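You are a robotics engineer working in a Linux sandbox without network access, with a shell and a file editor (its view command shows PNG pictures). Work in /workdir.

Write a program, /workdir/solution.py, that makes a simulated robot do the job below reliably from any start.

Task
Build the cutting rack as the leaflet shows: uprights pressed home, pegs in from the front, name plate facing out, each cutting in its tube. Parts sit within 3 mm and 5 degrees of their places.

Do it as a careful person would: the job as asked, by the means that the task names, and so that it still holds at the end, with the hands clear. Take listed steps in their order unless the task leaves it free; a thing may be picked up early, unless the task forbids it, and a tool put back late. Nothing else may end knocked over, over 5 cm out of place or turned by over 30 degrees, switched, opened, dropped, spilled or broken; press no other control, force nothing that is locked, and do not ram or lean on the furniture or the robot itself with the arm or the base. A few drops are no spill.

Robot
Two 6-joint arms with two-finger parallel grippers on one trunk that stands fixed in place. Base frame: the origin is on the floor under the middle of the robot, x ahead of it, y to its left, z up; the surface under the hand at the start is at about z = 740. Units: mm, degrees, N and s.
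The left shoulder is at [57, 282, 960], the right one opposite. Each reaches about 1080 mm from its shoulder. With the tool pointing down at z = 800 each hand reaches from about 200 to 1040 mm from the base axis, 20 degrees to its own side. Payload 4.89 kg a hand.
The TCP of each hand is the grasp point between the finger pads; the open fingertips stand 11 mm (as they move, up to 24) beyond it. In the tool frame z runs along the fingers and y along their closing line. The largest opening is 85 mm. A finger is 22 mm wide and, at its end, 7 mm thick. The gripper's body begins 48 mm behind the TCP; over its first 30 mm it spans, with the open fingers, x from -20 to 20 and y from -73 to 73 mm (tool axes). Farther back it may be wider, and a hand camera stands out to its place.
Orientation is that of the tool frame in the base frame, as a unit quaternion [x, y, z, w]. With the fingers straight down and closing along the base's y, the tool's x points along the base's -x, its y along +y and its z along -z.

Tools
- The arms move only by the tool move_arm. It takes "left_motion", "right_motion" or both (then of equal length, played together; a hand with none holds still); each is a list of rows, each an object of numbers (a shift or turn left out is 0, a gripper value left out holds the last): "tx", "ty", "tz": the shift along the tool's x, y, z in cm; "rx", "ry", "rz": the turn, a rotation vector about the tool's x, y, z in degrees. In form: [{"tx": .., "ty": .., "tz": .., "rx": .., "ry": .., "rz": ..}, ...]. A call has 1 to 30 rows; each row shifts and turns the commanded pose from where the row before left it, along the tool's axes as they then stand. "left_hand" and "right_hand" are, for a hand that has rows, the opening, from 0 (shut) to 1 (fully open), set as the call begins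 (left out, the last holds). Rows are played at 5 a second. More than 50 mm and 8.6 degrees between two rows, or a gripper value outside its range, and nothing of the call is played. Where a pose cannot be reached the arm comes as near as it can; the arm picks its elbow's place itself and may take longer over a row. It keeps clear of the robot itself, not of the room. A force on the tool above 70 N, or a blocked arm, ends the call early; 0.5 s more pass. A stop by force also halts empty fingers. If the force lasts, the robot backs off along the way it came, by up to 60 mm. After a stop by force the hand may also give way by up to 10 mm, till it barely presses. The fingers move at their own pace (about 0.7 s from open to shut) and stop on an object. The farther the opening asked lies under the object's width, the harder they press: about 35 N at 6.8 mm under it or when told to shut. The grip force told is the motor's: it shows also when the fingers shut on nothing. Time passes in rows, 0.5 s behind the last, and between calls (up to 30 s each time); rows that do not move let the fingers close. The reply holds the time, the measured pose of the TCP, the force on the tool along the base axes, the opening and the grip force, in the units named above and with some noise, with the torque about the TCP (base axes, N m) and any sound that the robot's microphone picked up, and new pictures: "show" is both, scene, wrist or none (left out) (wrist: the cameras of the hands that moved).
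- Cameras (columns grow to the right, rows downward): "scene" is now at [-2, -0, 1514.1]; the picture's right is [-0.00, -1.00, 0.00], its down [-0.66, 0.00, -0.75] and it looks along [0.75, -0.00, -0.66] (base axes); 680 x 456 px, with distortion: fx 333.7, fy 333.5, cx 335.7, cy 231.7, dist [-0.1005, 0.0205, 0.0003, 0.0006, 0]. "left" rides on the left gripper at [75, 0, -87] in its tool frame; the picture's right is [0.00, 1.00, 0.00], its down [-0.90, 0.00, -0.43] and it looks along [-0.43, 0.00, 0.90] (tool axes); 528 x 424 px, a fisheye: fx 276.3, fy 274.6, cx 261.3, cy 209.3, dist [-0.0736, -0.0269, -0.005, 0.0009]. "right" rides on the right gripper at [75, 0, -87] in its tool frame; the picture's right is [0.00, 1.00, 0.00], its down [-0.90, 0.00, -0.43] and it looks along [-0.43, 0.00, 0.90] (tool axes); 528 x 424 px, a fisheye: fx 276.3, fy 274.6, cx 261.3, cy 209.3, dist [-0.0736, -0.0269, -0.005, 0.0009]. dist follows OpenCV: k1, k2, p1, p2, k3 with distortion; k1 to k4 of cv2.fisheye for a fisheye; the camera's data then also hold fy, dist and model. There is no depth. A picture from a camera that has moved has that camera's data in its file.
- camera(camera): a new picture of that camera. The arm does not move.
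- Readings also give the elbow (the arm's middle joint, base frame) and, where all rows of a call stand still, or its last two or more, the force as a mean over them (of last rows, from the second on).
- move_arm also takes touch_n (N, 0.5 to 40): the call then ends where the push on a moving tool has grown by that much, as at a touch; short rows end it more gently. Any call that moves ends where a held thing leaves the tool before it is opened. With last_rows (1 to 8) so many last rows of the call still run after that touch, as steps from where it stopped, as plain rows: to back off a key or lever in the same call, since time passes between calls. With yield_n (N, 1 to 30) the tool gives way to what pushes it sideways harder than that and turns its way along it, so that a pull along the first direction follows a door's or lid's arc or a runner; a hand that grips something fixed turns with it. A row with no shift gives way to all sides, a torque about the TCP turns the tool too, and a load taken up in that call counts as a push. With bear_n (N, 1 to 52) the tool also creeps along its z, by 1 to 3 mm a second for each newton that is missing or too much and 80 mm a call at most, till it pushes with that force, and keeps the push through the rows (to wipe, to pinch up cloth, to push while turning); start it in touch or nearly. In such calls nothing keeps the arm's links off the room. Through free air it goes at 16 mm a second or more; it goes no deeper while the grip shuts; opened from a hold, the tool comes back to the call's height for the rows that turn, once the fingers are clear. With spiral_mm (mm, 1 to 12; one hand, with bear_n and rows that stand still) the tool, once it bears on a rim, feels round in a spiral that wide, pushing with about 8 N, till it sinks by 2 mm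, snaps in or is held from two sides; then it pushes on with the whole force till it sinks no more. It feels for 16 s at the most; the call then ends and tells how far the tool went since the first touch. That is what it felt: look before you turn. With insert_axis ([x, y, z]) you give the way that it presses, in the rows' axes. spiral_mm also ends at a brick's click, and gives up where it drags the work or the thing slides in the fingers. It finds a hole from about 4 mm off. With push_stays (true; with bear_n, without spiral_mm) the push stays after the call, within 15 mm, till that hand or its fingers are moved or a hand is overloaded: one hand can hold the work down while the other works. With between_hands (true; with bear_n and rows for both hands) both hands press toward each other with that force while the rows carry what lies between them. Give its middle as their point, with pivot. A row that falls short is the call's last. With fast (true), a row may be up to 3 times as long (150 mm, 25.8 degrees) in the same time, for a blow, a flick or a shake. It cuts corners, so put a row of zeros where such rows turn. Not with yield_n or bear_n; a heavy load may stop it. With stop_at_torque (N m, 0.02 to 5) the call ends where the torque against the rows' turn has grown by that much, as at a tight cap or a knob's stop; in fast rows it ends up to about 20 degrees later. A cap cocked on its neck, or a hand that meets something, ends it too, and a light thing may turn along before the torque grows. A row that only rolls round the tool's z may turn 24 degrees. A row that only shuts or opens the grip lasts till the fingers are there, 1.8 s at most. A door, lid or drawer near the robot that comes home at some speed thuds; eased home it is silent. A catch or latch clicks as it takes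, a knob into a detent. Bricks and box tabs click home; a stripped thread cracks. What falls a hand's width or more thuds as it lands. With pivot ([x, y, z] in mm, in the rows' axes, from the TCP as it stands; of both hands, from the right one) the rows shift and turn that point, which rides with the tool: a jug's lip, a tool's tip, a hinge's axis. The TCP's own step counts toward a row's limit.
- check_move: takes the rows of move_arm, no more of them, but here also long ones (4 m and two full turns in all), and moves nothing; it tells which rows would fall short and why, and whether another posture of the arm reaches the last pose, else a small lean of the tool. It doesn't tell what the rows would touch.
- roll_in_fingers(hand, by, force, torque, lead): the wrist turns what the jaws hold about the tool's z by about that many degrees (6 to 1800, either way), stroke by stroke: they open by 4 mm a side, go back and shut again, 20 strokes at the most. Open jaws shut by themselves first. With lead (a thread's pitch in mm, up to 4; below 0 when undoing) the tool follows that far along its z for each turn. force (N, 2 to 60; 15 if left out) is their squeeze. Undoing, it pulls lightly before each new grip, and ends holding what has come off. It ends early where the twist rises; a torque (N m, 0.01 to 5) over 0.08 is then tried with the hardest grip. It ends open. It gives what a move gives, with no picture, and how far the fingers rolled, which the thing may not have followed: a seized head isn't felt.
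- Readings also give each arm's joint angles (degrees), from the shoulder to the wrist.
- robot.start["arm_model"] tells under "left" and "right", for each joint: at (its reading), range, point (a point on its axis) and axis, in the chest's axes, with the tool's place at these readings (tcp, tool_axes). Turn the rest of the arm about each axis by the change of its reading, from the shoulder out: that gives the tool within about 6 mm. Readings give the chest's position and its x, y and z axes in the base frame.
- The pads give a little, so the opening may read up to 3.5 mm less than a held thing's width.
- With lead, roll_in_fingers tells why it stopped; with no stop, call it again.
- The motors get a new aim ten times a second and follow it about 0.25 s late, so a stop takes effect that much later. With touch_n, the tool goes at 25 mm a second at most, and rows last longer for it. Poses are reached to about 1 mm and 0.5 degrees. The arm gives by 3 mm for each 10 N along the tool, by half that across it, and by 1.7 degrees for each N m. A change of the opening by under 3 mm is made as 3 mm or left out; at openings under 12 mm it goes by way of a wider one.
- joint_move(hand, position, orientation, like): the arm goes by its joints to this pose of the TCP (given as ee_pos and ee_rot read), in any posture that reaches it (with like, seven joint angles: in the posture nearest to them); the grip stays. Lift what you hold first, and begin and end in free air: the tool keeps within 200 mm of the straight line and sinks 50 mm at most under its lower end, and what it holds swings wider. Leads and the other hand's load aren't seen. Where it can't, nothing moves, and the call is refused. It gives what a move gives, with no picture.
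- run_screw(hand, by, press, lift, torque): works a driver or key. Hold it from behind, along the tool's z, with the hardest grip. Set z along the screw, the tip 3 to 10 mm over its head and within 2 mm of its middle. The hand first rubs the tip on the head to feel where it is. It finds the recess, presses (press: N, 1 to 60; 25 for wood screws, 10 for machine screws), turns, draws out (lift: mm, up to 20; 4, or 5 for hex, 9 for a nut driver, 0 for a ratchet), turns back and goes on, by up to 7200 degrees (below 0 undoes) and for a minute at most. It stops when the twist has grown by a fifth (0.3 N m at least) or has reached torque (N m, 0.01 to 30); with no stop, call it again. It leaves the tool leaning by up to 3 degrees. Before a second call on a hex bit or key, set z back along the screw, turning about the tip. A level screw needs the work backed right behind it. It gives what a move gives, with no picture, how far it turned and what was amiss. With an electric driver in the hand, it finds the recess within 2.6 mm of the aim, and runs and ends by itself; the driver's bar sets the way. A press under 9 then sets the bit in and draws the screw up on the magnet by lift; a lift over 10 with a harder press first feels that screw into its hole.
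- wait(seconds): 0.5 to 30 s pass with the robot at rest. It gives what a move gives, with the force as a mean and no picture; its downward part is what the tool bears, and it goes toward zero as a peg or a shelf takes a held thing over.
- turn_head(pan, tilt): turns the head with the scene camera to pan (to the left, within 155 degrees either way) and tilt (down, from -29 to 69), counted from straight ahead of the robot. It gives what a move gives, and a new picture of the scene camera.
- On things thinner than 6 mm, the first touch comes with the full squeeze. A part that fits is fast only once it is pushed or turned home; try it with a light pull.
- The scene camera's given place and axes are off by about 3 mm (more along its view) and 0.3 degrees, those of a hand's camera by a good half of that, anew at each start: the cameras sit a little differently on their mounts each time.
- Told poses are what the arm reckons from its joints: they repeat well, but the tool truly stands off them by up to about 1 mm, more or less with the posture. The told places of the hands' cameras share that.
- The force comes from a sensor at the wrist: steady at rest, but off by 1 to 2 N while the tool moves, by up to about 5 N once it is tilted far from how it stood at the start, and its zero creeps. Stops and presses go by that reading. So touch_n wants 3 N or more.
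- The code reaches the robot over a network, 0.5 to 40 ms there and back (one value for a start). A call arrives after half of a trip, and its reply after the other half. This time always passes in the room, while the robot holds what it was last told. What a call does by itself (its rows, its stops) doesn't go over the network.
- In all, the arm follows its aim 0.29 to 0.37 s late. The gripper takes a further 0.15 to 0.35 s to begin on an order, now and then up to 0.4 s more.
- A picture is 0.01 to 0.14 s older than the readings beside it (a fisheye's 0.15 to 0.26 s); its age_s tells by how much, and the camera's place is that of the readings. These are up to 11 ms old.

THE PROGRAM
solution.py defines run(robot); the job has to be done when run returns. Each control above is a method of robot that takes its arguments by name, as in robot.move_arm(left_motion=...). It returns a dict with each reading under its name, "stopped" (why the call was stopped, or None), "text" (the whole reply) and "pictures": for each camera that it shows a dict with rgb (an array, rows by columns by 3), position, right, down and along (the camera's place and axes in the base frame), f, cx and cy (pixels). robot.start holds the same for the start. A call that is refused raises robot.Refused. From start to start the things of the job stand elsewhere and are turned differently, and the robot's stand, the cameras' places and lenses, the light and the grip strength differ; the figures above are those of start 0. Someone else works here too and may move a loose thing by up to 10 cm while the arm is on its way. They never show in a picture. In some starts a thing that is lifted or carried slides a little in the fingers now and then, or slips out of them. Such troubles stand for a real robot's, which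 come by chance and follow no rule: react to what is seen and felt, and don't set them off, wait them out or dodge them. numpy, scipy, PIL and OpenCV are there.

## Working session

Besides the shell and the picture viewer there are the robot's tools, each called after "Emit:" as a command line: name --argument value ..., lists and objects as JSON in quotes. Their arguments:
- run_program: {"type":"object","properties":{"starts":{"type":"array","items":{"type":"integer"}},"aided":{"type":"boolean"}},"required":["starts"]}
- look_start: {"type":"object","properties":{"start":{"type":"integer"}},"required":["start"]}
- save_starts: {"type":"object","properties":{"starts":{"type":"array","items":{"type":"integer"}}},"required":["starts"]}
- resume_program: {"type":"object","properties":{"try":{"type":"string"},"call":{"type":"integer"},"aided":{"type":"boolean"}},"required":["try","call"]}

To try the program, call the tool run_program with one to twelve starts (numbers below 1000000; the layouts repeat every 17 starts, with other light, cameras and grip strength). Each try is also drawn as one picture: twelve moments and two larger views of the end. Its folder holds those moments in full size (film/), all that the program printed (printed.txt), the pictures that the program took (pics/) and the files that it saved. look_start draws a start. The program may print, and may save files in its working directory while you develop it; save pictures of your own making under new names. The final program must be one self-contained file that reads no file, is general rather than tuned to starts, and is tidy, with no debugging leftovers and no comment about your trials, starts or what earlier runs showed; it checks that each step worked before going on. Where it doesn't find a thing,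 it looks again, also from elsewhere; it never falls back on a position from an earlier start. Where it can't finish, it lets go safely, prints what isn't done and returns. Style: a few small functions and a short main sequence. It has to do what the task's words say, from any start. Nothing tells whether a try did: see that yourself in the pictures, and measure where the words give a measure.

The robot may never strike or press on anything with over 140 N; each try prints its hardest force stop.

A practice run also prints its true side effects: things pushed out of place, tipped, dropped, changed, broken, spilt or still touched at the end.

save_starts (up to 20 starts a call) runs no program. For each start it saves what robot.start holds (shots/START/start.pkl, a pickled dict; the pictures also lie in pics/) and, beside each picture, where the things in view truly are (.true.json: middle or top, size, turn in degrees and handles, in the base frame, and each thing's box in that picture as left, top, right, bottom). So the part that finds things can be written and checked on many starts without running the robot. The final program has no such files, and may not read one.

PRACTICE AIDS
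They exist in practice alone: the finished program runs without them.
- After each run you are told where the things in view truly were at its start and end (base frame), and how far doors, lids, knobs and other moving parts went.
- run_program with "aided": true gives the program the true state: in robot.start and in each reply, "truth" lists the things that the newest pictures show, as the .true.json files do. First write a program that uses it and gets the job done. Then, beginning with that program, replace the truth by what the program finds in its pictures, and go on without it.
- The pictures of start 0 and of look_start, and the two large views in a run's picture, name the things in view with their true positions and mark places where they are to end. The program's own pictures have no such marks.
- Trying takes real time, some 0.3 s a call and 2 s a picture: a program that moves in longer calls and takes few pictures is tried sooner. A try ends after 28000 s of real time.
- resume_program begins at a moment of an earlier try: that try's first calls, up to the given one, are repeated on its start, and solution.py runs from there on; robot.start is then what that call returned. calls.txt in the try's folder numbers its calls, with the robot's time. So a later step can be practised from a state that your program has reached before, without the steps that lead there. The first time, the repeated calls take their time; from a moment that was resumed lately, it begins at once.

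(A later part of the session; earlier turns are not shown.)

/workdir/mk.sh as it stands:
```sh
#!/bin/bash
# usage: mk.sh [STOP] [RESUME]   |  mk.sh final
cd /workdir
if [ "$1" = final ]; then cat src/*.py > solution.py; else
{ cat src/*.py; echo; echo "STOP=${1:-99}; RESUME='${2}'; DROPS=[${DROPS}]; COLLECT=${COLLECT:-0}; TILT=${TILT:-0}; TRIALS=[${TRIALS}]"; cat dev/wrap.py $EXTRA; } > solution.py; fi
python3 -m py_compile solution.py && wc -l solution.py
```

Emit:
run_program --starts '[233,234,235,236,237,238,239,240,241,242,243,244]'

```text
start 233: the program ran to its end; ended at 1136 s after 730 calls; force stops 0; side effects: none; picture: runs/059_start233/film.png
truly, at the start (base frame, mm): rack base middle [817.0, 39.0, 756.0], turned -90.0 degrees; locking peg middle [649.0, 336.0, 749.0], turned -82.0 degrees; locking peg middle [661.0, 475.0, 749.0], turned -73.0 degrees; dark rail middle [682.0, 37.0, 756.0], turned -94.0 degrees; green rail middle [958.0, 39.0, 756.0], turned -92.0 degrees; rooting tube middle [728.0, 331.0, 808.0], turned -98.0 degrees; pothos cutting middle [835.0, -336.0, 812.0], turned -108.0 degrees; rooting tube middle [782.0, 324.0, 808.0], turned -98.0 degrees; inch plant cutting middle [886.0, 448.0, 812.0], turned -99.0 degrees; rooting tube middle [837.0, 316.0, 808.0], turned -98.0 degrees; coleus cutting middle [768.0, 467.0, 812.0], turned -99.0 degrees; rooting tube middle [684.0, -216.0, 808.0], turned -91.0 degrees; pothos cutting middle [949.0, -373.0, 812.0], turned -108.0 degrees; rooting tube middle [739.0, -217.0, 808.0], turned -91.0 degrees; inch plant cutting middle [827.0, 457.0, 812.0], turned -99.0 degrees; rooting tube middle [794.0, -218.0, 808.0], turned -91.0 degrees
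truly, at the end (base frame, mm): rack base middle [817.0, 39.0, 756.0], turned -90.0 degrees; locking peg middle [821.0, 214.0, 851.0], turned -90.0 degrees; locking peg middle [818.0, -136.0, 851.0], turned -90.0 degrees; dark rail middle [822.0, 39.0, 793.0], turned -90.0 degrees; green rail middle [822.0, 39.0, 838.0], turned -90.0 degrees; rooting tube middle [822.0, 64.0, 807.0], turned -84.0 degrees; pothos cutting middle [823.0, 168.0, 864.0], turned -90.0 degrees; rooting tube middle [823.0, 117.0, 807.0], turned -90.0 degrees; inch plant cutting middle [823.0, 117.0, 864.0], turned -90.0 degrees; rooting tube middle [823.0, 169.0, 807.0], turned -90.0 degrees; coleus cutting middle [821.0, -91.0, 864.0], turned -90.0 degrees; rooting tube middle [821.0, -92.0, 807.0], turned -92.0 degrees; pothos cutting middle [821.0, 13.0, 864.0], turned -91.0 degrees; rooting tube middle [821.0, -39.0, 807.0], turned -90.0 degrees; inch plant cutting middle [821.0, -39.0, 864.0], turned -91.0 degrees; rooting tube middle [822.0, 13.0, 807.0], turned -89.0 degrees
The rack is built.

start 234: the program ran to its end; ended at 1216 s after 787 calls; force stops 0; side effects: none; picture: runs/059_start234/film.png
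truly, at the start (base frame, mm): rack base middle [835.0, 9.0, 756.0], turned -93.0 degrees; locking peg middle [725.0, 343.0, 749.0], turned -103.0 degrees; locking peg middle [739.0, 434.0, 749.0], turned -83.0 degrees; dark rail middle [734.0, 11.0, 756.0], turned -88.0 degrees; green rail middle [978.0, -16.0, 756.0], turned -88.0 degrees; rooting tube middle [730.0, 265.0, 808.0], turned -90.0 degrees; pothos cutting middle [880.0, -361.0, 812.0], turned -105.0 degrees; rooting tube middle [785.0, 265.0, 808.0], turned -90.0 degrees; inch plant cutting middle [974.0, 418.0, 812.0], turned -66.0 degrees; rooting tube middle [840.0, 265.0, 808.0], turned -90.0 degrees; coleus cutting middle [865.0, 369.0, 812.0], turned -66.0 degrees; rooting tube middle [728.0, -271.0, 808.0], turned -89.0 degrees; pothos cutting middle [996.0, -391.0, 812.0], turned -105.0 degrees; rooting tube middle [783.0, -269.0, 808.0], turned -89.0 degrees; inch plant cutting middle [920.0, 393.0, 812.0], turned -66.0 degrees; rooting tube middle [838.0, -268.0, 808.0], turned -89.0 degrees
truly, at the end (base frame, mm): rack base middle [835.0, 9.0, 756.0], turned -93.0 degrees; locking peg middle [846.0, 184.0, 851.0], turned -92.0 degrees; locking peg middle [830.0, -167.0, 851.0], turned -93.0 degrees; dark rail middle [840.0, 8.0, 793.0], turned -93.0 degrees; green rail middle [840.0, 8.0, 838.0], turned -93.0 degrees; rooting tube middle [841.0, 34.0, 807.0], turned -93.0 degrees; pothos cutting middle [846.0, 137.0, 864.0], turned -92.0 degrees; rooting tube middle [843.0, 86.0, 807.0], turned -93.0 degrees; inch plant cutting middle [844.0, 86.0, 864.0], turned -92.0 degrees; rooting tube middle [847.0, 137.0, 807.0], turned -93.0 degrees; coleus cutting middle [833.0, -121.0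, 864.0], turned -90.0 degrees; rooting tube middle [834.0, -122.0, 807.0], turned -92.0 degrees; pothos cutting middle [839.0, -18.0, 864.0], turned -94.0 degrees; rooting tube middle [836.0, -70.0, 807.0], turned -93.0 degrees; inch plant cutting middle [836.0, -70.0, 864.0], turned -92.0 degrees; rooting tube middle [838.0, -18.0, 807.0], turned -92.0 degrees
The upright does not come up with the hand; trying again
The tube does not come up with the hand; trying again
The cutting is not in the fingers; trying again
The rack is built.

start 235: the program ran to its end; ended at 1111 s after 719 calls; force stops 0; side effects: none; picture: runs/059_start235/film.png
truly, at the start (base frame, mm): rack base middle [731.0, 107.0, 756.0], turned -92.0 degrees; locking peg middle [617.0, 412.0, 749.0], turned -124.0 degrees; locking peg middle [608.0, 475.0, 749.0], turned -104.0 degrees; dark rail middle [630.0, 105.0, 756.0], turned -89.0 degrees; green rail middle [860.0, 99.0, 756.0], turned -81.0 degrees; rooting tube middle [693.0, 368.0, 808.0], turned -88.0 degrees; pothos cutting middle [762.0, -307.0, 812.0], turned -92.0 degrees; rooting tube middle [748.0, 369.0, 808.0], turned -88.0 degrees; inch plant cutting middle [822.0, 504.0, 812.0], turned -87.0 degrees; rooting tube middle [803.0, 371.0, 808.0], turned -88.0 degrees; coleus cutting middle [702.0, 497.0, 812.0], turned -87.0 degrees; rooting tube middle [754.0, -166.0, 808.0], turned -98.0 degrees; pothos cutting middle [882.0, -312.0, 812.0], turned -92.0 degrees; rooting tube middle [808.0, -173.0, 808.0], turned -98.0 degrees; inch plant cutting middle [762.0, 501.0, 812.0], turned -87.0 degrees; rooting tube middle [863.0, -181.0, 808.0], turned -98.0 degrees
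truly, at the end (base frame, mm): rack base middle [732.0, 107.0, 756.0], turned -92.0 degrees; locking peg middle [741.0, 282.0, 851.0], turned -92.0 degrees; locking peg middle [727.0, -67.0, 851.0], turned -92.0 degrees; dark rail middle [736.0, 107.0, 793.0], turned -92.0 degrees; green rail middle [736.0, 107.0, 838.0], turned -92.0 degrees; rooting tube middle [739.0, 186.0, 807.0], turned -92.0 degrees; pothos cutting middle [742.0, 236.0, 864.0], turned -92.0 degrees; rooting tube middle [741.0, 237.0, 807.0], turned -92.0 degrees; inch plant cutting middle [739.0, 185.0, 864.0], turned -93.0 degrees; rooting tube middle [737.0, 133.0, 807.0], turned -92.0 degrees; coleus cutting middle [732.0, -22.0, 864.0], turned -93.0 degrees; rooting tube middle [734.0, 81.0, 807.0], turned -80.0 degrees; pothos cutting middle [734.0, 82.0, 864.0], turned -93.0 degrees; rooting tube middle [733.0, 30.0, 807.0], turned -92.0 degrees; inch plant cutting middle [733.0, 30.0, 864.0], turned -93.0 degrees; rooting tube middle [732.0, -23.0, 807.0], turned -92.0 degrees
The rack is built.

start 236: the program ran to its end; ended at 1077 s after 707 calls; force stops 0; side effects: none; picture: runs/059_start236/film.png
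truly, at the start (base frame, mm): rack base middle [779.0, 87.0, 756.0], turned -87.0 degrees; locking peg middle [619.0, 451.0, 749.0], turned -91.0 degrees; locking peg middle [650.0, 556.0, 749.0], turned -65.0 degrees; dark rail middle [606.0, 88.0, 756.0], turned -90.0 degrees; green rail middle [904.0, 64.0, 756.0], turned -96.0 degrees; rooting tube middle [648.0, 378.0, 808.0], turned -94.0 degrees; pothos cutting middle [797.0, -323.0, 812.0], turned -62.0 degrees; rooting tube middle [703.0, 375.0, 808.0], turned -94.0 degrees; inch plant cutting middle [821.0, 481.0, 812.0], turned -84.0 degrees; rooting tube middle [758.0, 371.0, 808.0], turned -94.0 degrees; coleus cutting middle [702.0, 470.0, 812.0], turned -84.0 degrees; rooting tube middle [615.0, -168.0, 808.0], turned -90.0 degrees; pothos cutting middle [903.0, -267.0, 812.0], turned -62.0 degrees; rooting tube middle [670.0, -168.0, 808.0], turned -90.0 degrees; inch plant cutting middle [762.0, 475.0, 812.0], turned -84.0 degrees; rooting tube middle [725.0, -168.0, 808.0], turned -90.0 degrees
truly, at the end (base frame, mm): rack base middle [779.0, 87.0, 756.0], turned -87.0 degrees; locking peg middle [770.0, 261.0, 851.0], turned -87.0 degrees; locking peg middle [791.0, -87.0, 851.0], turned -87.0 degrees; dark rail middle [784.0, 87.0, 793.0], turned -87.0 degrees; green rail middle [784.0, 87.0, 838.0], turned -87.0 degrees; rooting tube middle [791.0, -43.0, 807.0], turned -87.0 degrees; pothos cutting middle [776.0, 217.0, 864.0], turned -86.0 degrees; rooting tube middle [779.0, 165.0, 807.0], turned -87.0 degrees; inch plant cutting middle [779.0, 164.0, 864.0], turned -87.0 degrees; rooting tube middle [776.0, 217.0, 807.0], turned -86.0 degrees; coleus cutting middle [791.0, -43.0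, 864.0], turned -87.0 degrees; rooting tube middle [788.0, 10.0, 807.0], turned -87.0 degrees; pothos cutting middle [785.0, 62.0, 864.0], turned -87.0 degrees; rooting tube middle [785.0, 62.0, 807.0], turned -87.0 degrees; inch plant cutting middle [788.0, 10.0, 864.0], turned -87.0 degrees; rooting tube middle [782.0, 113.0, 807.0], turned -87.0 degrees
The rack is built.

start 237: the program ran to its end; ended at 1135 s after 732 calls; force stops 0; side effects: none; picture: runs/059_start237/film.png
truly, at the start (base frame, mm): rack base middle [757.0, -42.0, 756.0], turned -94.0 degrees; locking peg middle [647.0, 299.0, 749.0], turned 35.0 degrees; locking peg middle [610.0, 364.0, 749.0], turned -95.0 degrees; dark rail middle [615.0, -51.0, 756.0], turned -94.0 degrees; green rail middle [866.0, -44.0, 756.0], turned -90.0 degrees; rooting tube middle [630.0, 215.0, 808.0], turned -90.0 degrees; pothos cutting middle [694.0, -459.0, 812.0], turned -76.0 degrees; rooting tube middle [685.0, 215.0, 808.0], turned -90.0 degrees; inch plant cutting middle [889.0, 338.0, 812.0], turned -85.0 degrees; rooting tube middle [740.0, 215.0, 808.0], turned -90.0 degrees; coleus cutting middle [770.0, 327.0, 812.0], turned -85.0 degrees; rooting tube middle [640.0, -314.0, 808.0], turned -88.0 degrees; pothos cutting middle [810.0, -430.0, 812.0], turned -76.0 degrees; rooting tube middle [695.0, -313.0, 808.0], turned -88.0 degrees; inch plant cutting middle [829.0, 332.0, 812.0], turned -85.0 degrees; rooting tube middle [750.0, -311.0, 808.0], turned -88.0 degrees
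truly, at the end (base frame, mm): rack base middle [757.0, -42.0, 756.0], turned -94.0 degrees; locking peg middle [771.0, 132.0, 851.0], turned -93.0 degrees; locking peg middle [748.0, -217.0, 851.0], turned -94.0 degrees; dark rail middle [762.0, -43.0, 793.0], turned -94.0 degrees; green rail middle [762.0, -43.0, 838.0], turned -94.0 degrees; rooting tube middle [764.0, -17.0, 807.0], turned -94.0 degrees; pothos cutting middle [771.0, 88.0, 864.0], turned -94.0 degrees; rooting tube middle [767.0, 35.0, 807.0], turned -93.0 degrees; inch plant cutting middle [767.0, 35.0, 864.0], turned -94.0 degrees; rooting tube middle [770.0, 88.0, 807.0], turned -93.0 degrees; coleus cutting middle [754.0, -172.0, 864.0], turned -94.0 degrees; rooting tube middle [754.0, -173.0, 807.0], turned -94.0 degrees; pothos cutting middle [760.0, -68.0, 864.0], turned -94.0 degrees; rooting tube middle [758.0, -120.0, 807.0], turned -94.0 degrees; inch plant cutting middle [758.0, -120.0, 864.0], turned -94.0 degrees; rooting tube middle [761.0, -69.0, 807.0], turned -93.0 degrees
The rack is built.

start 238: the program ran to its end; ended at 1129 s after 733 calls; force stops 0; side effects: none; picture: runs/059_start238/film.png
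truly, at the start (base frame, mm): rack base middle [846.0, 56.0, 756.0], turned -93.0 degrees; locking peg middle [785.0, 388.0, 749.0], turned -108.0 degrees; locking peg middle [818.0, 463.0, 749.0], turned -63.0 degrees; dark rail middle [720.0, 54.0, 756.0], turned -93.0 degrees; green rail middle [988.0, 46.0, 756.0], turned -90.0 degrees; rooting tube middle [752.0, 315.0, 808.0], turned -90.0 degrees; pothos cutting middle [818.0, -329.0, 812.0], turned -107.0 degrees; rooting tube middle [807.0, 315.0, 808.0], turned -90.0 degrees; inch plant cutting middle [1016.0, 458.0, 812.0], turned -85.0 degrees; rooting tube middle [862.0, 316.0, 808.0], turned -90.0 degrees; coleus cutting middle [897.0, 447.0, 812.0], turned -85.0 degrees; rooting tube middle [745.0, -208.0, 808.0], turned -94.0 degrees; pothos cutting middle [933.0, -364.0, 812.0], turned -107.0 degrees; rooting tube middle [800.0, -212.0, 808.0], turned -94.0 degrees; inch plant cutting middle [956.0, 452.0, 812.0], turned -85.0 degrees; rooting tube middle [854.0, -216.0, 808.0], turned -94.0 degrees
truly, at the end (base frame, mm): rack base middle [846.0, 56.0, 756.0], turned -93.0 degrees; locking peg middle [857.0, 230.0, 851.0], turned -93.0 degrees; locking peg middle [841.0, -119.0, 851.0], turned -92.0 degrees; dark rail middle [851.0, 55.0, 793.0], turned -92.0 degrees; green rail middle [851.0, 55.0, 838.0], turned -92.0 degrees; rooting tube middle [852.0, 81.0, 807.0], turned -92.0 degrees; pothos cutting middle [856.0, 185.0, 864.0], turned -92.0 degrees; rooting tube middle [854.0, 133.0, 807.0], turned -93.0 degrees; inch plant cutting middle [853.0, 134.0, 864.0], turned -93.0 degrees; rooting tube middle [856.0, 185.0, 807.0], turned -93.0 degrees; coleus cutting middle [845.0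, -74.0, 864.0], turned -92.0 degrees; rooting tube middle [845.0, -75.0, 807.0], turned -93.0 degrees; pothos cutting middle [849.0, 29.0, 864.0], turned -93.0 degrees; rooting tube middle [847.0, -23.0, 807.0], turned -92.0 degrees; inch plant cutting middle [847.0, -22.0, 864.0], turned -92.0 degrees; rooting tube middle [850.0, 29.0, 807.0], turned -93.0 degrees
The rack is built.

start 239: the program ran to its end; ended at 1129 s after 722 calls; force stops 0; side effects: none; picture: runs/059_start239/film.png
truly, at the start (base frame, mm): rack base middle [811.0, 62.0, 756.0], turned -95.0 degrees; locking peg middle [743.0, 402.0, 749.0], turned 42.0 degrees; locking peg middle [656.0, 381.0, 749.0], turned -87.0 degrees; dark rail middle [705.0, 62.0, 756.0], turned -90.0 degrees; green rail middle [977.0, 17.0, 756.0], turned -94.0 degrees; rooting tube middle [654.0, 315.0, 808.0], turned -89.0 degrees; pothos cutting middle [751.0, -375.0, 812.0], turned -70.0 degrees; rooting tube middle [709.0, 316.0, 808.0], turned -89.0 degrees; inch plant cutting middle [946.0, 464.0, 812.0], turned -70.0 degrees; rooting tube middle [764.0, 316.0, 808.0], turned -89.0 degrees; coleus cutting middle [834.0, 422.0, 812.0], turned -70.0 degrees; rooting tube middle [663.0, -206.0, 808.0], turned -94.0 degrees; pothos cutting middle [863.0, -334.0, 812.0], turned -70.0 degrees; rooting tube middle [718.0, -210.0, 808.0], turned -94.0 degrees; inch plant cutting middle [890.0, 443.0, 812.0], turned -70.0 degrees; rooting tube middle [773.0, -214.0, 808.0], turned -94.0 degrees
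truly, at the end (base frame, mm): rack base middle [811.0, 62.0, 756.0], turned -95.0 degrees; locking peg middle [829.0, 236.0, 851.0], turned -95.0 degrees; locking peg middle [798.0, -112.0, 851.0], turned -95.0 degrees; dark rail middle [816.0, 62.0, 793.0], turned -95.0 degrees; green rail middle [816.0, 62.0, 838.0], turned -95.0 degrees; rooting tube middle [818.0, 88.0, 807.0], turned -95.0 degrees; pothos cutting middle [826.0, 192.0, 864.0], turned -95.0 degrees; rooting tube middle [822.0, 139.0, 807.0], turned -95.0 degrees; inch plant cutting middle [823.0, 139.0, 864.0], turned -95.0 degrees; rooting tube middle [827.0, 192.0, 807.0], turned -96.0 degrees; coleus cutting middle [804.0, -67.0, 864.0], turned -95.0 degrees; rooting tube middle [804.0, -67.0, 807.0], turned -95.0 degrees; pothos cutting middle [814.0, 35.0, 864.0], turned -95.0 degrees; rooting tube middle [809.0, -16.0, 807.0], turned -95.0 degrees; inch plant cutting middle [808.0, -15.0, 864.0], turned -95.0 degrees; rooting tube middle [814.0, 36.0, 807.0], turned -90.0 degrees
The rack is built.

start 240: the program ran to its end; ended at 1237 s after 763 calls; force stops 0; side effects: none; picture: runs/059_start240/film.png
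truly, at the start (base frame, mm): rack base middle [852.0, 7.0, 756.0], turned -83.0 degrees; locking peg middle [698.0, 351.0, 749.0], turned -116.0 degrees; locking peg middle [806.0, 466.0, 749.0], turned -60.0 degrees; dark rail middle [728.0, 12.0, 756.0], turned -95.0 degrees; green rail middle [992.0, -19.0, 756.0], turned -89.0 degrees; rooting tube middle [708.0, 264.0, 808.0], turned -90.0 degrees; pothos cutting middle [809.0, -419.0, 812.0], turned -83.0 degrees; rooting tube middle [763.0, 264.0, 808.0], turned -90.0 degrees; inch plant cutting middle [979.0, 358.0, 812.0], turned -92.0 degrees; rooting tube middle [818.0, 264.0, 808.0], turned -90.0 degrees; coleus cutting middle [859.0, 362.0, 812.0], turned -92.0 degrees; rooting tube middle [716.0, -268.0, 808.0], turned -92.0 degrees; pothos cutting middle [929.0, -404.0, 812.0], turned -83.0 degrees; rooting tube middle [771.0, -270.0, 808.0], turned -92.0 degrees; inch plant cutting middle [919.0, 360.0, 812.0], turned -92.0 degrees; rooting tube middle [826.0, -272.0, 808.0], turned -92.0 degrees
truly, at the end (base frame, mm): rack base middle [852.0, 7.0, 756.0], turned -83.0 degrees; locking peg middle [833.0, 181.0, 851.0], turned -83.0 degrees; locking peg middle [875.0, -166.0, 851.0], turned -84.0 degrees; dark rail middle [857.0, 8.0, 793.0], turned -83.0 degrees; green rail middle [857.0, 8.0, 838.0], turned -83.0 degrees; rooting tube middle [854.0, 33.0, 807.0], turned -84.0 degrees; pothos cutting middle [842.0, 137.0, 864.0], turned -83.0 degrees; rooting tube middle [848.0, 85.0, 807.0], turned -83.0 degrees; inch plant cutting middle [848.0, 85.0, 864.0], turned -83.0 degrees; rooting tube middle [842.0, 137.0, 807.0], turned -84.0 degrees; coleus cutting middle [872.0, -122.0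, 864.0], turned -84.0 degrees; rooting tube middle [873.0, -122.0, 807.0], turned -83.0 degrees; pothos cutting middle [861.0, -18.0, 864.0], turned -83.0 degrees; rooting tube middle [867.0, -69.0, 807.0], turned -82.0 degrees; inch plant cutting middle [866.0, -69.0, 864.0], turned -83.0 degrees; rooting tube middle [861.0, -19.0, 807.0], turned -83.0 degrees
The cutting is not in the fingers; trying again
The rack is built.

start 241: the program ran to its end; ended at 1194 s after 794 calls; force stops 0; side effects: none; picture: runs/059_start241/film.png
truly, at the start (base frame, mm): rack base middle [770.0, 9.0, 756.0], turned -93.0 degrees; locking peg middle [605.0, 325.0, 749.0], turned 62.0 degrees; locking peg middle [603.0, 419.0, 749.0], turned -72.0 degrees; dark rail middle [659.0, 10.0, 756.0], turned -89.0 degrees; green rail middle [929.0, -6.0, 756.0], turned -96.0 degrees; rooting tube middle [681.0, 267.0, 808.0], turned -91.0 degrees; pothos cutting middle [820.0, -364.0, 812.0], turned -111.0 degrees; rooting tube middle [736.0, 266.0, 808.0], turned -91.0 degrees; inch plant cutting middle [841.0, 369.0, 812.0], turned -118.0 degrees; rooting tube middle [791.0, 266.0, 808.0], turned -91.0 degrees; coleus cutting middle [735.0, 425.0, 812.0], turned -118.0 degrees; rooting tube middle [616.0, -263.0, 808.0], turned -86.0 degrees; pothos cutting middle [932.0, -407.0, 812.0], turned -111.0 degrees; rooting tube middle [671.0, -260.0, 808.0], turned -86.0 degrees; inch plant cutting middle [788.0, 397.0, 812.0], turned -118.0 degrees; rooting tube middle [726.0, -256.0, 808.0], turned -86.0 degrees
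truly, at the end (base frame, mm): rack base middle [771.0, 9.0, 756.0], turned -93.0 degrees; locking peg middle [782.0, 184.0, 851.0], turned -93.0 degrees; locking peg middle [764.0, -165.0, 851.0], turned -93.0 degrees; dark rail middle [776.0, 9.0, 793.0], turned -93.0 degrees; green rail middle [776.0, 9.0, 838.0], turned -93.0 degrees; rooting tube middle [777.0, 35.0, 807.0], turned -93.0 degrees; pothos cutting middle [782.0, 139.0, 864.0], turned -93.0 degrees; rooting tube middle [779.0, 87.0, 807.0], turned -93.0 degrees; inch plant cutting middle [780.0, 86.0, 864.0], turned -93.0 degrees; rooting tube middle [783.0, 139.0, 807.0], turned -93.0 degrees; coleus cutting middle [769.0, -120.0, 864.0], turned -93.0 degrees; rooting tube middle [769.0, -120.0, 807.0], turned -94.0 degrees; pothos cutting middle [774.0, -17.0, 864.0], turned -93.0 degrees; rooting tube middle [771.0, -68.0, 807.0], turned -93.0 degrees; inch plant cutting middle [771.0, -68.0, 864.0], turned -93.0 degrees; rooting tube middle [774.0, -16.0, 807.0], turned -94.0 degrees
The peg is not where it was; trying again
The rack is built.

start 242: the program ran to its end; ended at 1090 s after 722 calls; force stops 0; side effects: none; picture: runs/059_start242/film.png
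truly, at the start (base frame, mm): rack base middle [779.0, 85.0, 756.0], turned -90.0 degrees; locking peg middle [617.0, 441.0, 749.0], turned -91.0 degrees; locking peg middle [606.0, 504.0, 749.0], turned -37.0 degrees; dark rail middle [655.0, 90.0, 756.0], turned -91.0 degrees; green rail middle [882.0, 107.0, 756.0], turned -90.0 degrees; rooting tube middle [629.0, 357.0, 808.0], turned -88.0 degrees; pothos cutting middle [715.0, -334.0, 812.0], turned -58.0 degrees; rooting tube middle [684.0, 359.0, 808.0], turned -88.0 degrees; inch plant cutting middle [832.0, 533.0, 812.0], turned -71.0 degrees; rooting tube middle [739.0, 361.0, 808.0], turned -88.0 degrees; coleus cutting middle [719.0, 493.0, 812.0], turned -71.0 degrees; rooting tube middle [620.0, -164.0, 808.0], turned -91.0 degrees; pothos cutting middle [816.0, -270.0, 812.0], turned -58.0 degrees; rooting tube middle [675.0, -166.0, 808.0], turned -91.0 degrees; inch plant cutting middle [776.0, 513.0, 812.0], turned -71.0 degrees; rooting tube middle [730.0, -167.0, 808.0], turned -91.0 degrees
truly, at the end (base frame, mm): rack base middle [779.0, 85.0, 756.0], turned -90.0 degrees; locking peg middle [782.0, 260.0, 851.0], turned -90.0 degrees; locking peg middle [782.0, -89.0, 851.0], turned -90.0 degrees; dark rail middle [784.0, 85.0, 793.0], turned -90.0 degrees; green rail middle [784.0, 85.0, 838.0], turned -90.0 degrees; rooting tube middle [784.0, -45.0, 807.0], turned -90.0 degrees; pothos cutting middle [784.0, 214.0, 864.0], turned -89.0 degrees; rooting tube middle [784.0, 163.0, 807.0], turned -89.0 degrees; inch plant cutting middle [784.0, 163.0, 864.0], turned -90.0 degrees; rooting tube middle [784.0, 215.0, 807.0], turned -90.0 degrees; coleus cutting middle [784.0, -45.0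, 864.0], turned -90.0 degrees; rooting tube middle [784.0, 6.0, 807.0], turned -90.0 degrees; pothos cutting middle [784.0, 59.0, 864.0], turned -90.0 degrees; rooting tube middle [784.0, 59.0, 807.0], turned -90.0 degrees; inch plant cutting middle [783.0, 6.0, 864.0], turned -90.0 degrees; rooting tube middle [784.0, 111.0, 807.0], turned -90.0 degrees
The rack is built.

start 243: the program ran to its end; ended at 1104 s after 709 calls; force stops 0; side effects: none; picture: runs/059_start243/film.png
truly, at the start (base frame, mm): rack base middle [771.0, 163.0, 756.0], turned -92.0 degrees; locking peg middle [621.0, 490.0, 749.0], turned -91.0 degrees; locking peg middle [597.0, 560.0, 749.0], turned -66.0 degrees; dark rail middle [672.0, 149.0, 756.0], turned -91.0 degrees; green rail middle [880.0, 150.0, 756.0], turned -90.0 degrees; rooting tube middle [615.0, 415.0, 808.0], turned -89.0 degrees; pothos cutting middle [789.0, -209.0, 812.0], turned -90.0 degrees; rooting tube middle [670.0, 416.0, 808.0], turned -89.0 degrees; inch plant cutting middle [818.0, 515.0, 812.0], turned -102.0 degrees; rooting tube middle [725.0, 418.0, 808.0], turned -89.0 degrees; coleus cutting middle [701.0, 541.0, 812.0], turned -102.0 degrees; rooting tube middle [617.0, -118.0, 808.0], turned -86.0 degrees; pothos cutting middle [909.0, -210.0, 812.0], turned -90.0 degrees; rooting tube middle [672.0, -114.0, 808.0], turned -86.0 degrees; inch plant cutting middle [760.0, 528.0, 812.0], turned -102.0 degrees; rooting tube middle [727.0, -110.0, 808.0], turned -86.0 degrees
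truly, at the end (base frame, mm): rack base middle [771.0, 163.0, 756.0], turned -92.0 degrees; locking peg middle [781.0, 337.0, 851.0], turned -93.0 degrees; locking peg middle [767.0, -13.0, 851.0], turned -92.0 degrees; dark rail middle [776.0, 162.0, 793.0], turned -92.0 degrees; green rail middle [776.0, 162.0, 838.0], turned -92.0 degrees; rooting tube middle [777.0, 188.0, 807.0], turned -93.0 degrees; pothos cutting middle [782.0, 292.0, 864.0], turned -92.0 degrees; rooting tube middle [779.0, 240.0, 807.0], turned -93.0 degrees; inch plant cutting middle [780.0, 240.0, 864.0], turned -92.0 degrees; rooting tube middle [782.0, 292.0, 807.0], turned -93.0 degrees; coleus cutting middle [770.0, 31.0, 864.0], turned -92.0 degrees; rooting tube middle [770.0, 32.0, 807.0], turned -104.0 degrees; pothos cutting middle [774.0, 136.0, 864.0], turned -92.0 degrees; rooting tube middle [773.0, 84.0, 807.0], turned -93.0 degrees; inch plant cutting middle [773.0, 84.0, 864.0], turned -92.0 degrees; rooting tube middle [775.0, 137.0, 807.0], turned -92.0 degrees
The rack is built.

start 244: the program ran to its end; ended at 1147 s after 735 calls; force stops 0; side effects: none; picture: runs/059_start244/film.png
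truly, at the start (base frame, mm): rack base middle [875.0, 95.0, 756.0], turned -91.0 degrees; locking peg middle [697.0, 421.0, 749.0], turned -114.0 degrees; locking peg middle [745.0, 538.0, 749.0], turned -99.0 degrees; dark rail middle [739.0, 101.0, 756.0], turned -100.0 degrees; green rail middle [991.0, 91.0, 756.0], turned -89.0 degrees; rooting tube middle [798.0, 380.0, 808.0], turned -93.0 degrees; pothos cutting middle [794.0, -255.0, 812.0], turned -103.0 degrees; rooting tube middle [853.0, 377.0, 808.0], turned -93.0 degrees; inch plant cutting middle [984.0, 476.0, 812.0], turned -111.0 degrees; rooting tube middle [908.0, 374.0, 808.0], turned -93.0 degrees; coleus cutting middle [872.0, 519.0, 812.0], turned -111.0 degrees; rooting tube middle [730.0, -165.0, 808.0], turned -90.0 degrees; pothos cutting middle [911.0, -281.0, 812.0], turned -103.0 degrees; rooting tube middle [785.0, -165.0, 808.0], turned -90.0 degrees; inch plant cutting middle [928.0, 497.0, 812.0], turned -111.0 degrees; rooting tube middle [840.0, -165.0, 808.0], turned -90.0 degrees
truly, at the end (base frame, mm): rack base middle [875.0, 95.0, 756.0], turned -91.0 degrees; locking peg middle [880.0, 270.0, 851.0], turned -91.0 degrees; locking peg middle [876.0, -79.0, 851.0], turned -91.0 degrees; dark rail middle [880.0, 95.0, 793.0], turned -91.0 degrees; green rail middle [880.0, 95.0, 838.0], turned -91.0 degrees; rooting tube middle [880.0, 120.0, 807.0], turned -90.0 degrees; pothos cutting middle [882.0, 225.0, 864.0], turned -90.0 degrees; rooting tube middle [881.0, 173.0, 807.0], turned -90.0 degrees; inch plant cutting middle [882.0, 172.0, 864.0], turned -91.0 degrees; rooting tube middle [882.0, 225.0, 807.0], turned -91.0 degrees; coleus cutting middle [879.0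, -35.0, 864.0], turned -91.0 degrees; rooting tube middle [879.0, -35.0, 807.0], turned -90.0 degrees; pothos cutting middle [881.0, 68.0, 864.0], turned -91.0 degrees; rooting tube middle [880.0, 17.0, 807.0], turned -91.0 degrees; inch plant cutting middle [881.0, 16.0, 864.0], turned -91.0 degrees; rooting tube middle [881.0, 68.0, 807.0], turned -89.0 degrees
The tube does not come up with the hand; trying again
The rack is built.
```

```bash
cd /workdir && cp solution.py tmp/solution_059.py && ls runs/059_start234/film runs/059_start234 && python3 -c "
from PIL import Image
import glob
for f in sorted(glob.glob('runs/059_start234/film/*'))[-3:]+['runs/059_start234/film.png']: print(f,Image.open(f).size)"; ls runs/059_start234/pics | wc -l; ls runs/059_start234/pics | tail -4
```

```text
runs/059_start234:
calls.txt
film
film.png
pics
printed.txt
solution.py

runs/059_start234/film:
00_0s.png
01_32s.png
02_88s.png
03_149s.png
04_210s.png
05_292s.png
06_402s.png
07_560s.png
08_727s.png
09_900s.png
10_1057s.png
11_1216s.png
runs/059_start234/film/09_900s.png (640, 400)
runs/059_start234/film/10_1057s.png (640, 400)
runs/059_start234/film/11_1216s.png (640, 400)
runs/059_start234/film.png (1280, 1000)
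384
839_left.json
839_left.png
843_left.json
843_left.png
```

View /workdir/runs/059_start234/film.png

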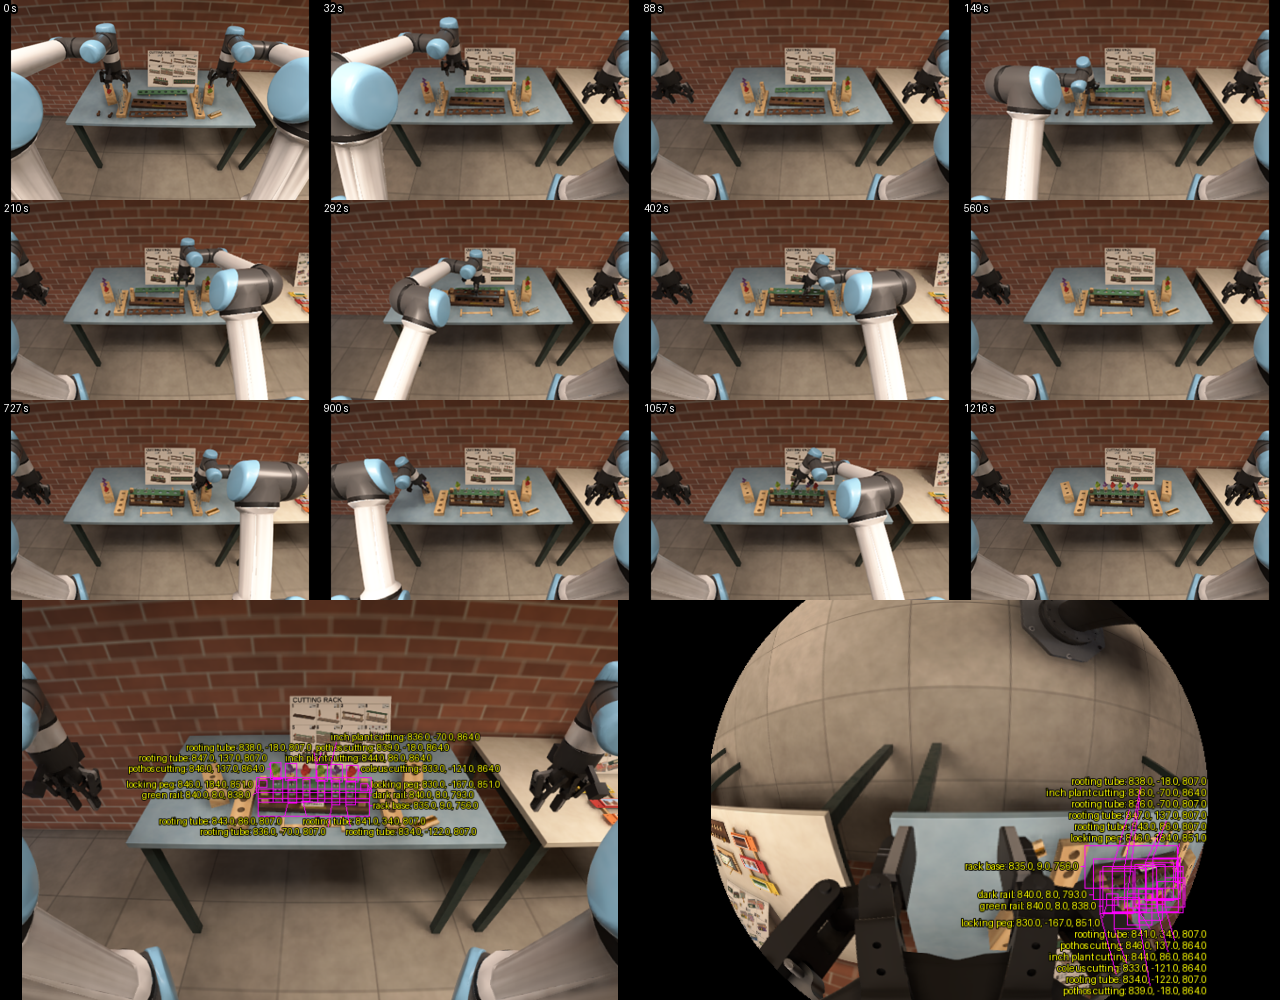

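```bash
cd /workdir && cat > dev/ends.py <<'E'
import glob,sys,cv2,numpy as np
T=[]
for d in sorted(glob.glob(f'/workdir/runs/{sys.argv[1]}*')):
    im=cv2.imread(sorted(glob.glob(d+'/film/*'))[-1])
    c=cv2.resize(im[150:245,205:405],None,fx=2.6,fy=2.6,interpolation=cv2.INTER_CUBIC)
    c=np.clip(255*(c/255.)**.75,0,255).astype(np.uint8)
    cv2.putText(c,d[-3:],(4,16),0,.55,(255,255,255),1); T.append(c)
while len(T)%3: T.append(0*T[0])
cv2.imwrite('/workdir/tmp/ends.png',np.vstack([np.hstack(T[i:i+3]) for i in range(0,len(T),3)]))
E
python3 dev/ends.py 059
```

```text
(no output)
```

View /workdir/tmp/ends.png

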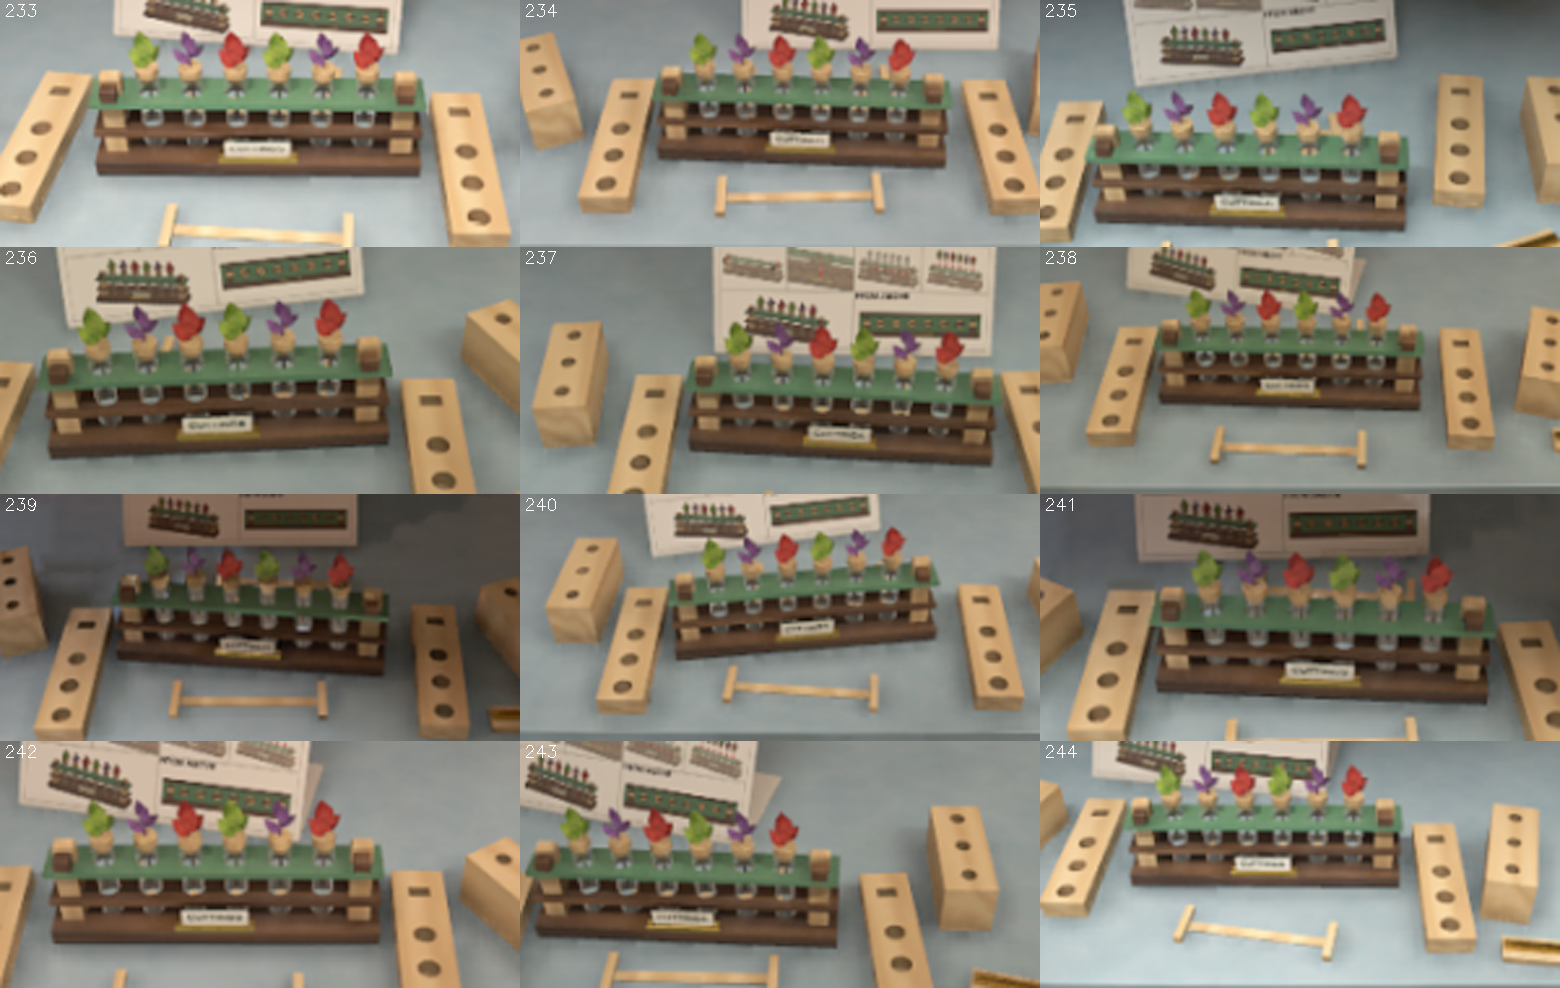

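```bash
cd /workdir && sed -n '400,412p' runs/059_start244/calls.txt | cut -c1-260; wc -l runs/059_start2{34,40,44}/calls.txt; cat runs/059_start234/pics/843_left.json | head -40
```

```text
400 569.6 s wait
401 569.6 s camera
402 570.5 s move_arm
403 571.4 s move_arm
404 572.2 s move_arm
405 573.0 s move_arm
406 573.9 s move_arm
407 574.7 s move_arm
408 575.5 s move_arm
409 582.1 s move_arm
410 585.4 s move_arm
411 586.4 s wait
412 586.4 s camera
  787 runs/059_start234/calls.txt
  763 runs/059_start240/calls.txt
  735 runs/059_start244/calls.txt
 2285 total
{"position": [830.7, 181.9, 1031.3], "right": [0.9909, 0.134, 0.002], "down": [0.1025, -0.7678, 0.6324], "along": [0.0863, -0.6265, -0.7747], "f": 276.3, "cx": 261.3, "cy": 209.3, "fy": 274.6, "dist": [-0.0736, -0.0269, -0.005, 0.0009], "model": "fisheye", "age_s": 0.21}
```

```bash
cd /workdir && ./mk.sh && grep -l 'tube does not come\|tube is not in the f\|cutting is not in the f\|cutting does not come\|has fallen' runs/*/printed.txt | while read f; do echo $f $(grep -h 'tube does not come\|tube is not in the f\|cutting is not in the f\|cutting does not come\|has fallen' $f | cut -c5-36 | sort | uniq -c | tr '\n' ' '); done | tail -30
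```

```text
1548 solution.py
runs/013_start0/printed.txt 1 _path>.Trouble: the cutting does
runs/045_start208/printed.txt 1 ng up: a cutting has fallen. Not
runs/053_start13/printed.txt 1 cutting is not in the fingers 1 tting has fallen
runs/053_start204/printed.txt 1 cutting is not in the fingers
runs/053_start208/printed.txt 3 cutting is not in the fingers
runs/053_start212/printed.txt 2 cutting is not in the fingers
runs/053_start27/printed.txt 1 cutting is not in the fingers
runs/055_start216/printed.txt 1 ng up: a tube has fallen. Not in
runs/059_start234/printed.txt 1 cutting is not in the fingers; t 1 tube does not come up with the h
runs/059_start240/printed.txt 1 cutting is not in the fingers; t
runs/059_start244/printed.txt 1 tube does not come up with the h
```

Emit:
run_program --starts '[234,240,244]'

```text
start 234: the program ran to its end; ended at 1127 s after 723 calls; force stops 0; side effects: none; picture: runs/060_start234/film.png
truly, at the start (base frame, mm): rack base middle [835.0, 9.0, 756.0], turned -93.0 degrees; locking peg middle [725.0, 343.0, 749.0], turned -103.0 degrees; locking peg middle [739.0, 434.0, 749.0], turned -83.0 degrees; dark rail middle [734.0, 11.0, 756.0], turned -88.0 degrees; green rail middle [978.0, -16.0, 756.0], turned -88.0 degrees; rooting tube middle [730.0, 265.0, 808.0], turned -90.0 degrees; pothos cutting middle [880.0, -361.0, 812.0], turned -105.0 degrees; rooting tube middle [785.0, 265.0, 808.0], turned -90.0 degrees; inch plant cutting middle [974.0, 418.0, 812.0], turned -66.0 degrees; rooting tube middle [840.0, 265.0, 808.0], turned -90.0 degrees; coleus cutting middle [865.0, 369.0, 812.0], turned -66.0 degrees; rooting tube middle [728.0, -271.0, 808.0], turned -89.0 degrees; pothos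 cutting middle [996.0, -391.0, 812.0], turned -105.0 degrees; rooting tube middle [783.0, -269.0, 808.0], turned -89.0 degrees; inch plant cutting middle [920.0, 393.0, 812.0], turned -66.0 degrees; rooting tube middle [838.0, -268.0, 808.0], turned -89.0 degrees
truly, at the end (base frame, mm): rack base middle [835.0, 9.0, 756.0], turned -93.0 degrees; locking peg middle [846.0, 183.0, 851.0], turned -92.0 degrees; locking peg middle [830.0, -166.0, 851.0], turned -93.0 degrees; dark rail middle [840.0, 8.0, 793.0], turned -93.0 degrees; green rail middle [840.0, 8.0, 838.0], turned -93.0 degrees; rooting tube middle [841.0, 34.0, 807.0], turned -93.0 degrees; pothos cutting middle [846.0, 139.0, 864.0], turned -93.0 degrees; rooting tube middle [844.0, 86.0, 807.0], turned -93.0 degrees; inch plant cutting middle [844.0, 87.0, 864.0], turned -93.0 degrees; rooting tube middle [846.0, 138.0, 807.0], turned -93.0 degrees; coleus cutting middle [833.0, -122.0, 864.0], turned -94.0 degrees; rooting tube middle [834.0, -122.0, 807.0], turned -93.0 degrees; pothos cutting middle [839.0, -18.0, 864.0], turned -93.0 degrees; rooting tube middle [836.0, -70.0, 807.0], turned -92.0 degrees; inch plant cutting middle [836.0, -69.0, 864.0], turned -93.0 degrees; rooting tube middle [839.0, -18.0, 807.0], turned -92.0 degrees
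The rack is built.

start 240: the program ran to its end; ended at 1199 s after 734 calls; force stops 0; side effects: none; picture: runs/060_start240/film.png
truly, at the start (base frame, mm): rack base middle [852.0, 7.0, 756.0], turned -83.0 degrees; locking peg middle [698.0, 351.0, 749.0], turned -116.0 degrees; locking peg middle [806.0, 466.0, 749.0], turned -60.0 degrees; dark rail middle [728.0, 12.0, 756.0], turned -95.0 degrees; green rail middle [992.0, -19.0, 756.0], turned -89.0 degrees; rooting tube middle [708.0, 264.0, 808.0], turned -90.0 degrees; pothos cutting middle [809.0, -419.0, 812.0], turned -83.0 degrees; rooting tube middle [763.0, 264.0, 808.0], turned -90.0 degrees; inch plant cutting middle [979.0, 358.0, 812.0], turned -92.0 degrees; rooting tube middle [818.0, 264.0, 808.0], turned -90.0 degrees; coleus cutting middle [859.0, 362.0, 812.0], turned -92.0 degrees; rooting tube middle [716.0, -268.0, 808.0], turned -92.0 degrees; pothos cutting middle [929.0, -404.0, 812.0], turned -83.0 degrees; rooting tube middle [771.0, -270.0, 808.0], turned -92.0 degrees; inch plant cutting middle [919.0, 360.0, 812.0], turned -92.0 degrees; rooting tube middle [826.0, -272.0, 808.0], turned -92.0 degrees
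truly, at the end (base frame, mm): rack base middle [852.0, 7.0, 756.0], turned -83.0 degrees; locking peg middle [834.0, 181.0, 851.0], turned -83.0 degrees; locking peg middle [874.0, -166.0, 851.0], turned -83.0 degrees; dark rail middle [856.0, 7.0, 793.0], turned -83.0 degrees; green rail middle [856.0, 8.0, 838.0], turned -83.0 degrees; rooting tube middle [853.0, 34.0, 807.0], turned -83.0 degrees; pothos cutting middle [841.0, 136.0, 864.0], turned -83.0 degrees; rooting tube middle [847.0, 85.0, 807.0], turned -84.0 degrees; inch plant cutting middle [846.0, 85.0, 864.0], turned -83.0 degrees; rooting tube middle [841.0, 137.0, 807.0], turned -83.0 degrees; coleus cutting middle [872.0, -122.0, 864.0], turned -85.0 degrees; rooting tube middle [872.0, -122.0, 807.0], turned -83.0 degrees; pothos cutting middle [860.0, -18.0, 864.0], turned -83.0 degrees; rooting tube middle [866.0, -70.0, 807.0], turned -83.0 degrees; inch plant cutting middle [865.0, -70.0, 864.0], turned -83.0 degrees; rooting tube middle [860.0, -19.0, 807.0], turned -82.0 degrees
The rack is built.

start 244: the program ran to its end; ended at 1441 s after 888 calls; force stops 0; side effects: none; picture: runs/060_start244/film.png
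truly, at the start (base frame, mm): rack base middle [875.0, 95.0, 756.0], turned -91.0 degrees; locking peg middle [697.0, 421.0, 749.0], turned -114.0 degrees; locking peg middle [745.0, 538.0, 749.0], turned -99.0 degrees; dark rail middle [739.0, 101.0, 756.0], turned -100.0 degrees; green rail middle [991.0, 91.0, 756.0], turned -89.0 degrees; rooting tube middle [798.0, 380.0, 808.0], turned -93.0 degrees; pothos cutting middle [794.0, -255.0, 812.0], turned -103.0 degrees; rooting tube middle [853.0, 377.0, 808.0], turned -93.0 degrees; inch plant cutting middle [984.0, 476.0, 812.0], turned -111.0 degrees; rooting tube middle [908.0, 374.0, 808.0], turned -93.0 degrees; coleus cutting middle [872.0, 519.0, 812.0], turned -111.0 degrees; rooting tube middle [730.0, -165.0, 808.0], turned -90.0 degrees; pothos cutting middle [911.0, -281.0, 812.0], turned -103.0 degrees; rooting tube middle [785.0, -165.0, 808.0], turned -90.0 degrees; inch plant cutting middle [928.0, 497.0, 812.0], turned -111.0 degrees; rooting tube middle [840.0, -165.0, 808.0], turned -90.0 degrees
truly, at the end (base frame, mm): rack base middle [876.0, 95.0, 756.0], turned -91.0 degrees; locking peg middle [880.0, 270.0, 851.0], turned -91.0 degrees; locking peg middle [876.0, -80.0, 851.0], turned -91.0 degrees; dark rail middle [880.0, 95.0, 793.0], turned -91.0 degrees; green rail middle [881.0, 95.0, 838.0], turned -91.0 degrees; rooting tube middle [880.0, 120.0, 807.0], turned -91.0 degrees; pothos cutting middle [882.0, 224.0, 864.0], turned -91.0 degrees; rooting tube middle [881.0, 173.0, 807.0], turned -91.0 degrees; inch plant cutting middle [881.0, 173.0, 864.0], turned -91.0 degrees; rooting tube middle [882.0, 224.0, 807.0], turned -91.0 degrees; coleus cutting middle [879.0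, -34.0, 864.0], turned -91.0 degrees; rooting tube middle [879.0, -35.0, 807.0], turned -91.0 degrees; pothos cutting middle [880.0, 69.0, 864.0], turned -91.0 degrees; rooting tube middle [879.0, 17.0, 807.0], turned -91.0 degrees; inch plant cutting middle [880.0, 16.0, 864.0], turned -91.0 degrees; rooting tube middle [880.0, 69.0, 807.0], turned -83.0 degrees
The green rail has moved in the fingers; trying again
The green rail does not come up with the hand; trying again
The green rail does not come up with the hand; trying again
The rack is built.
```

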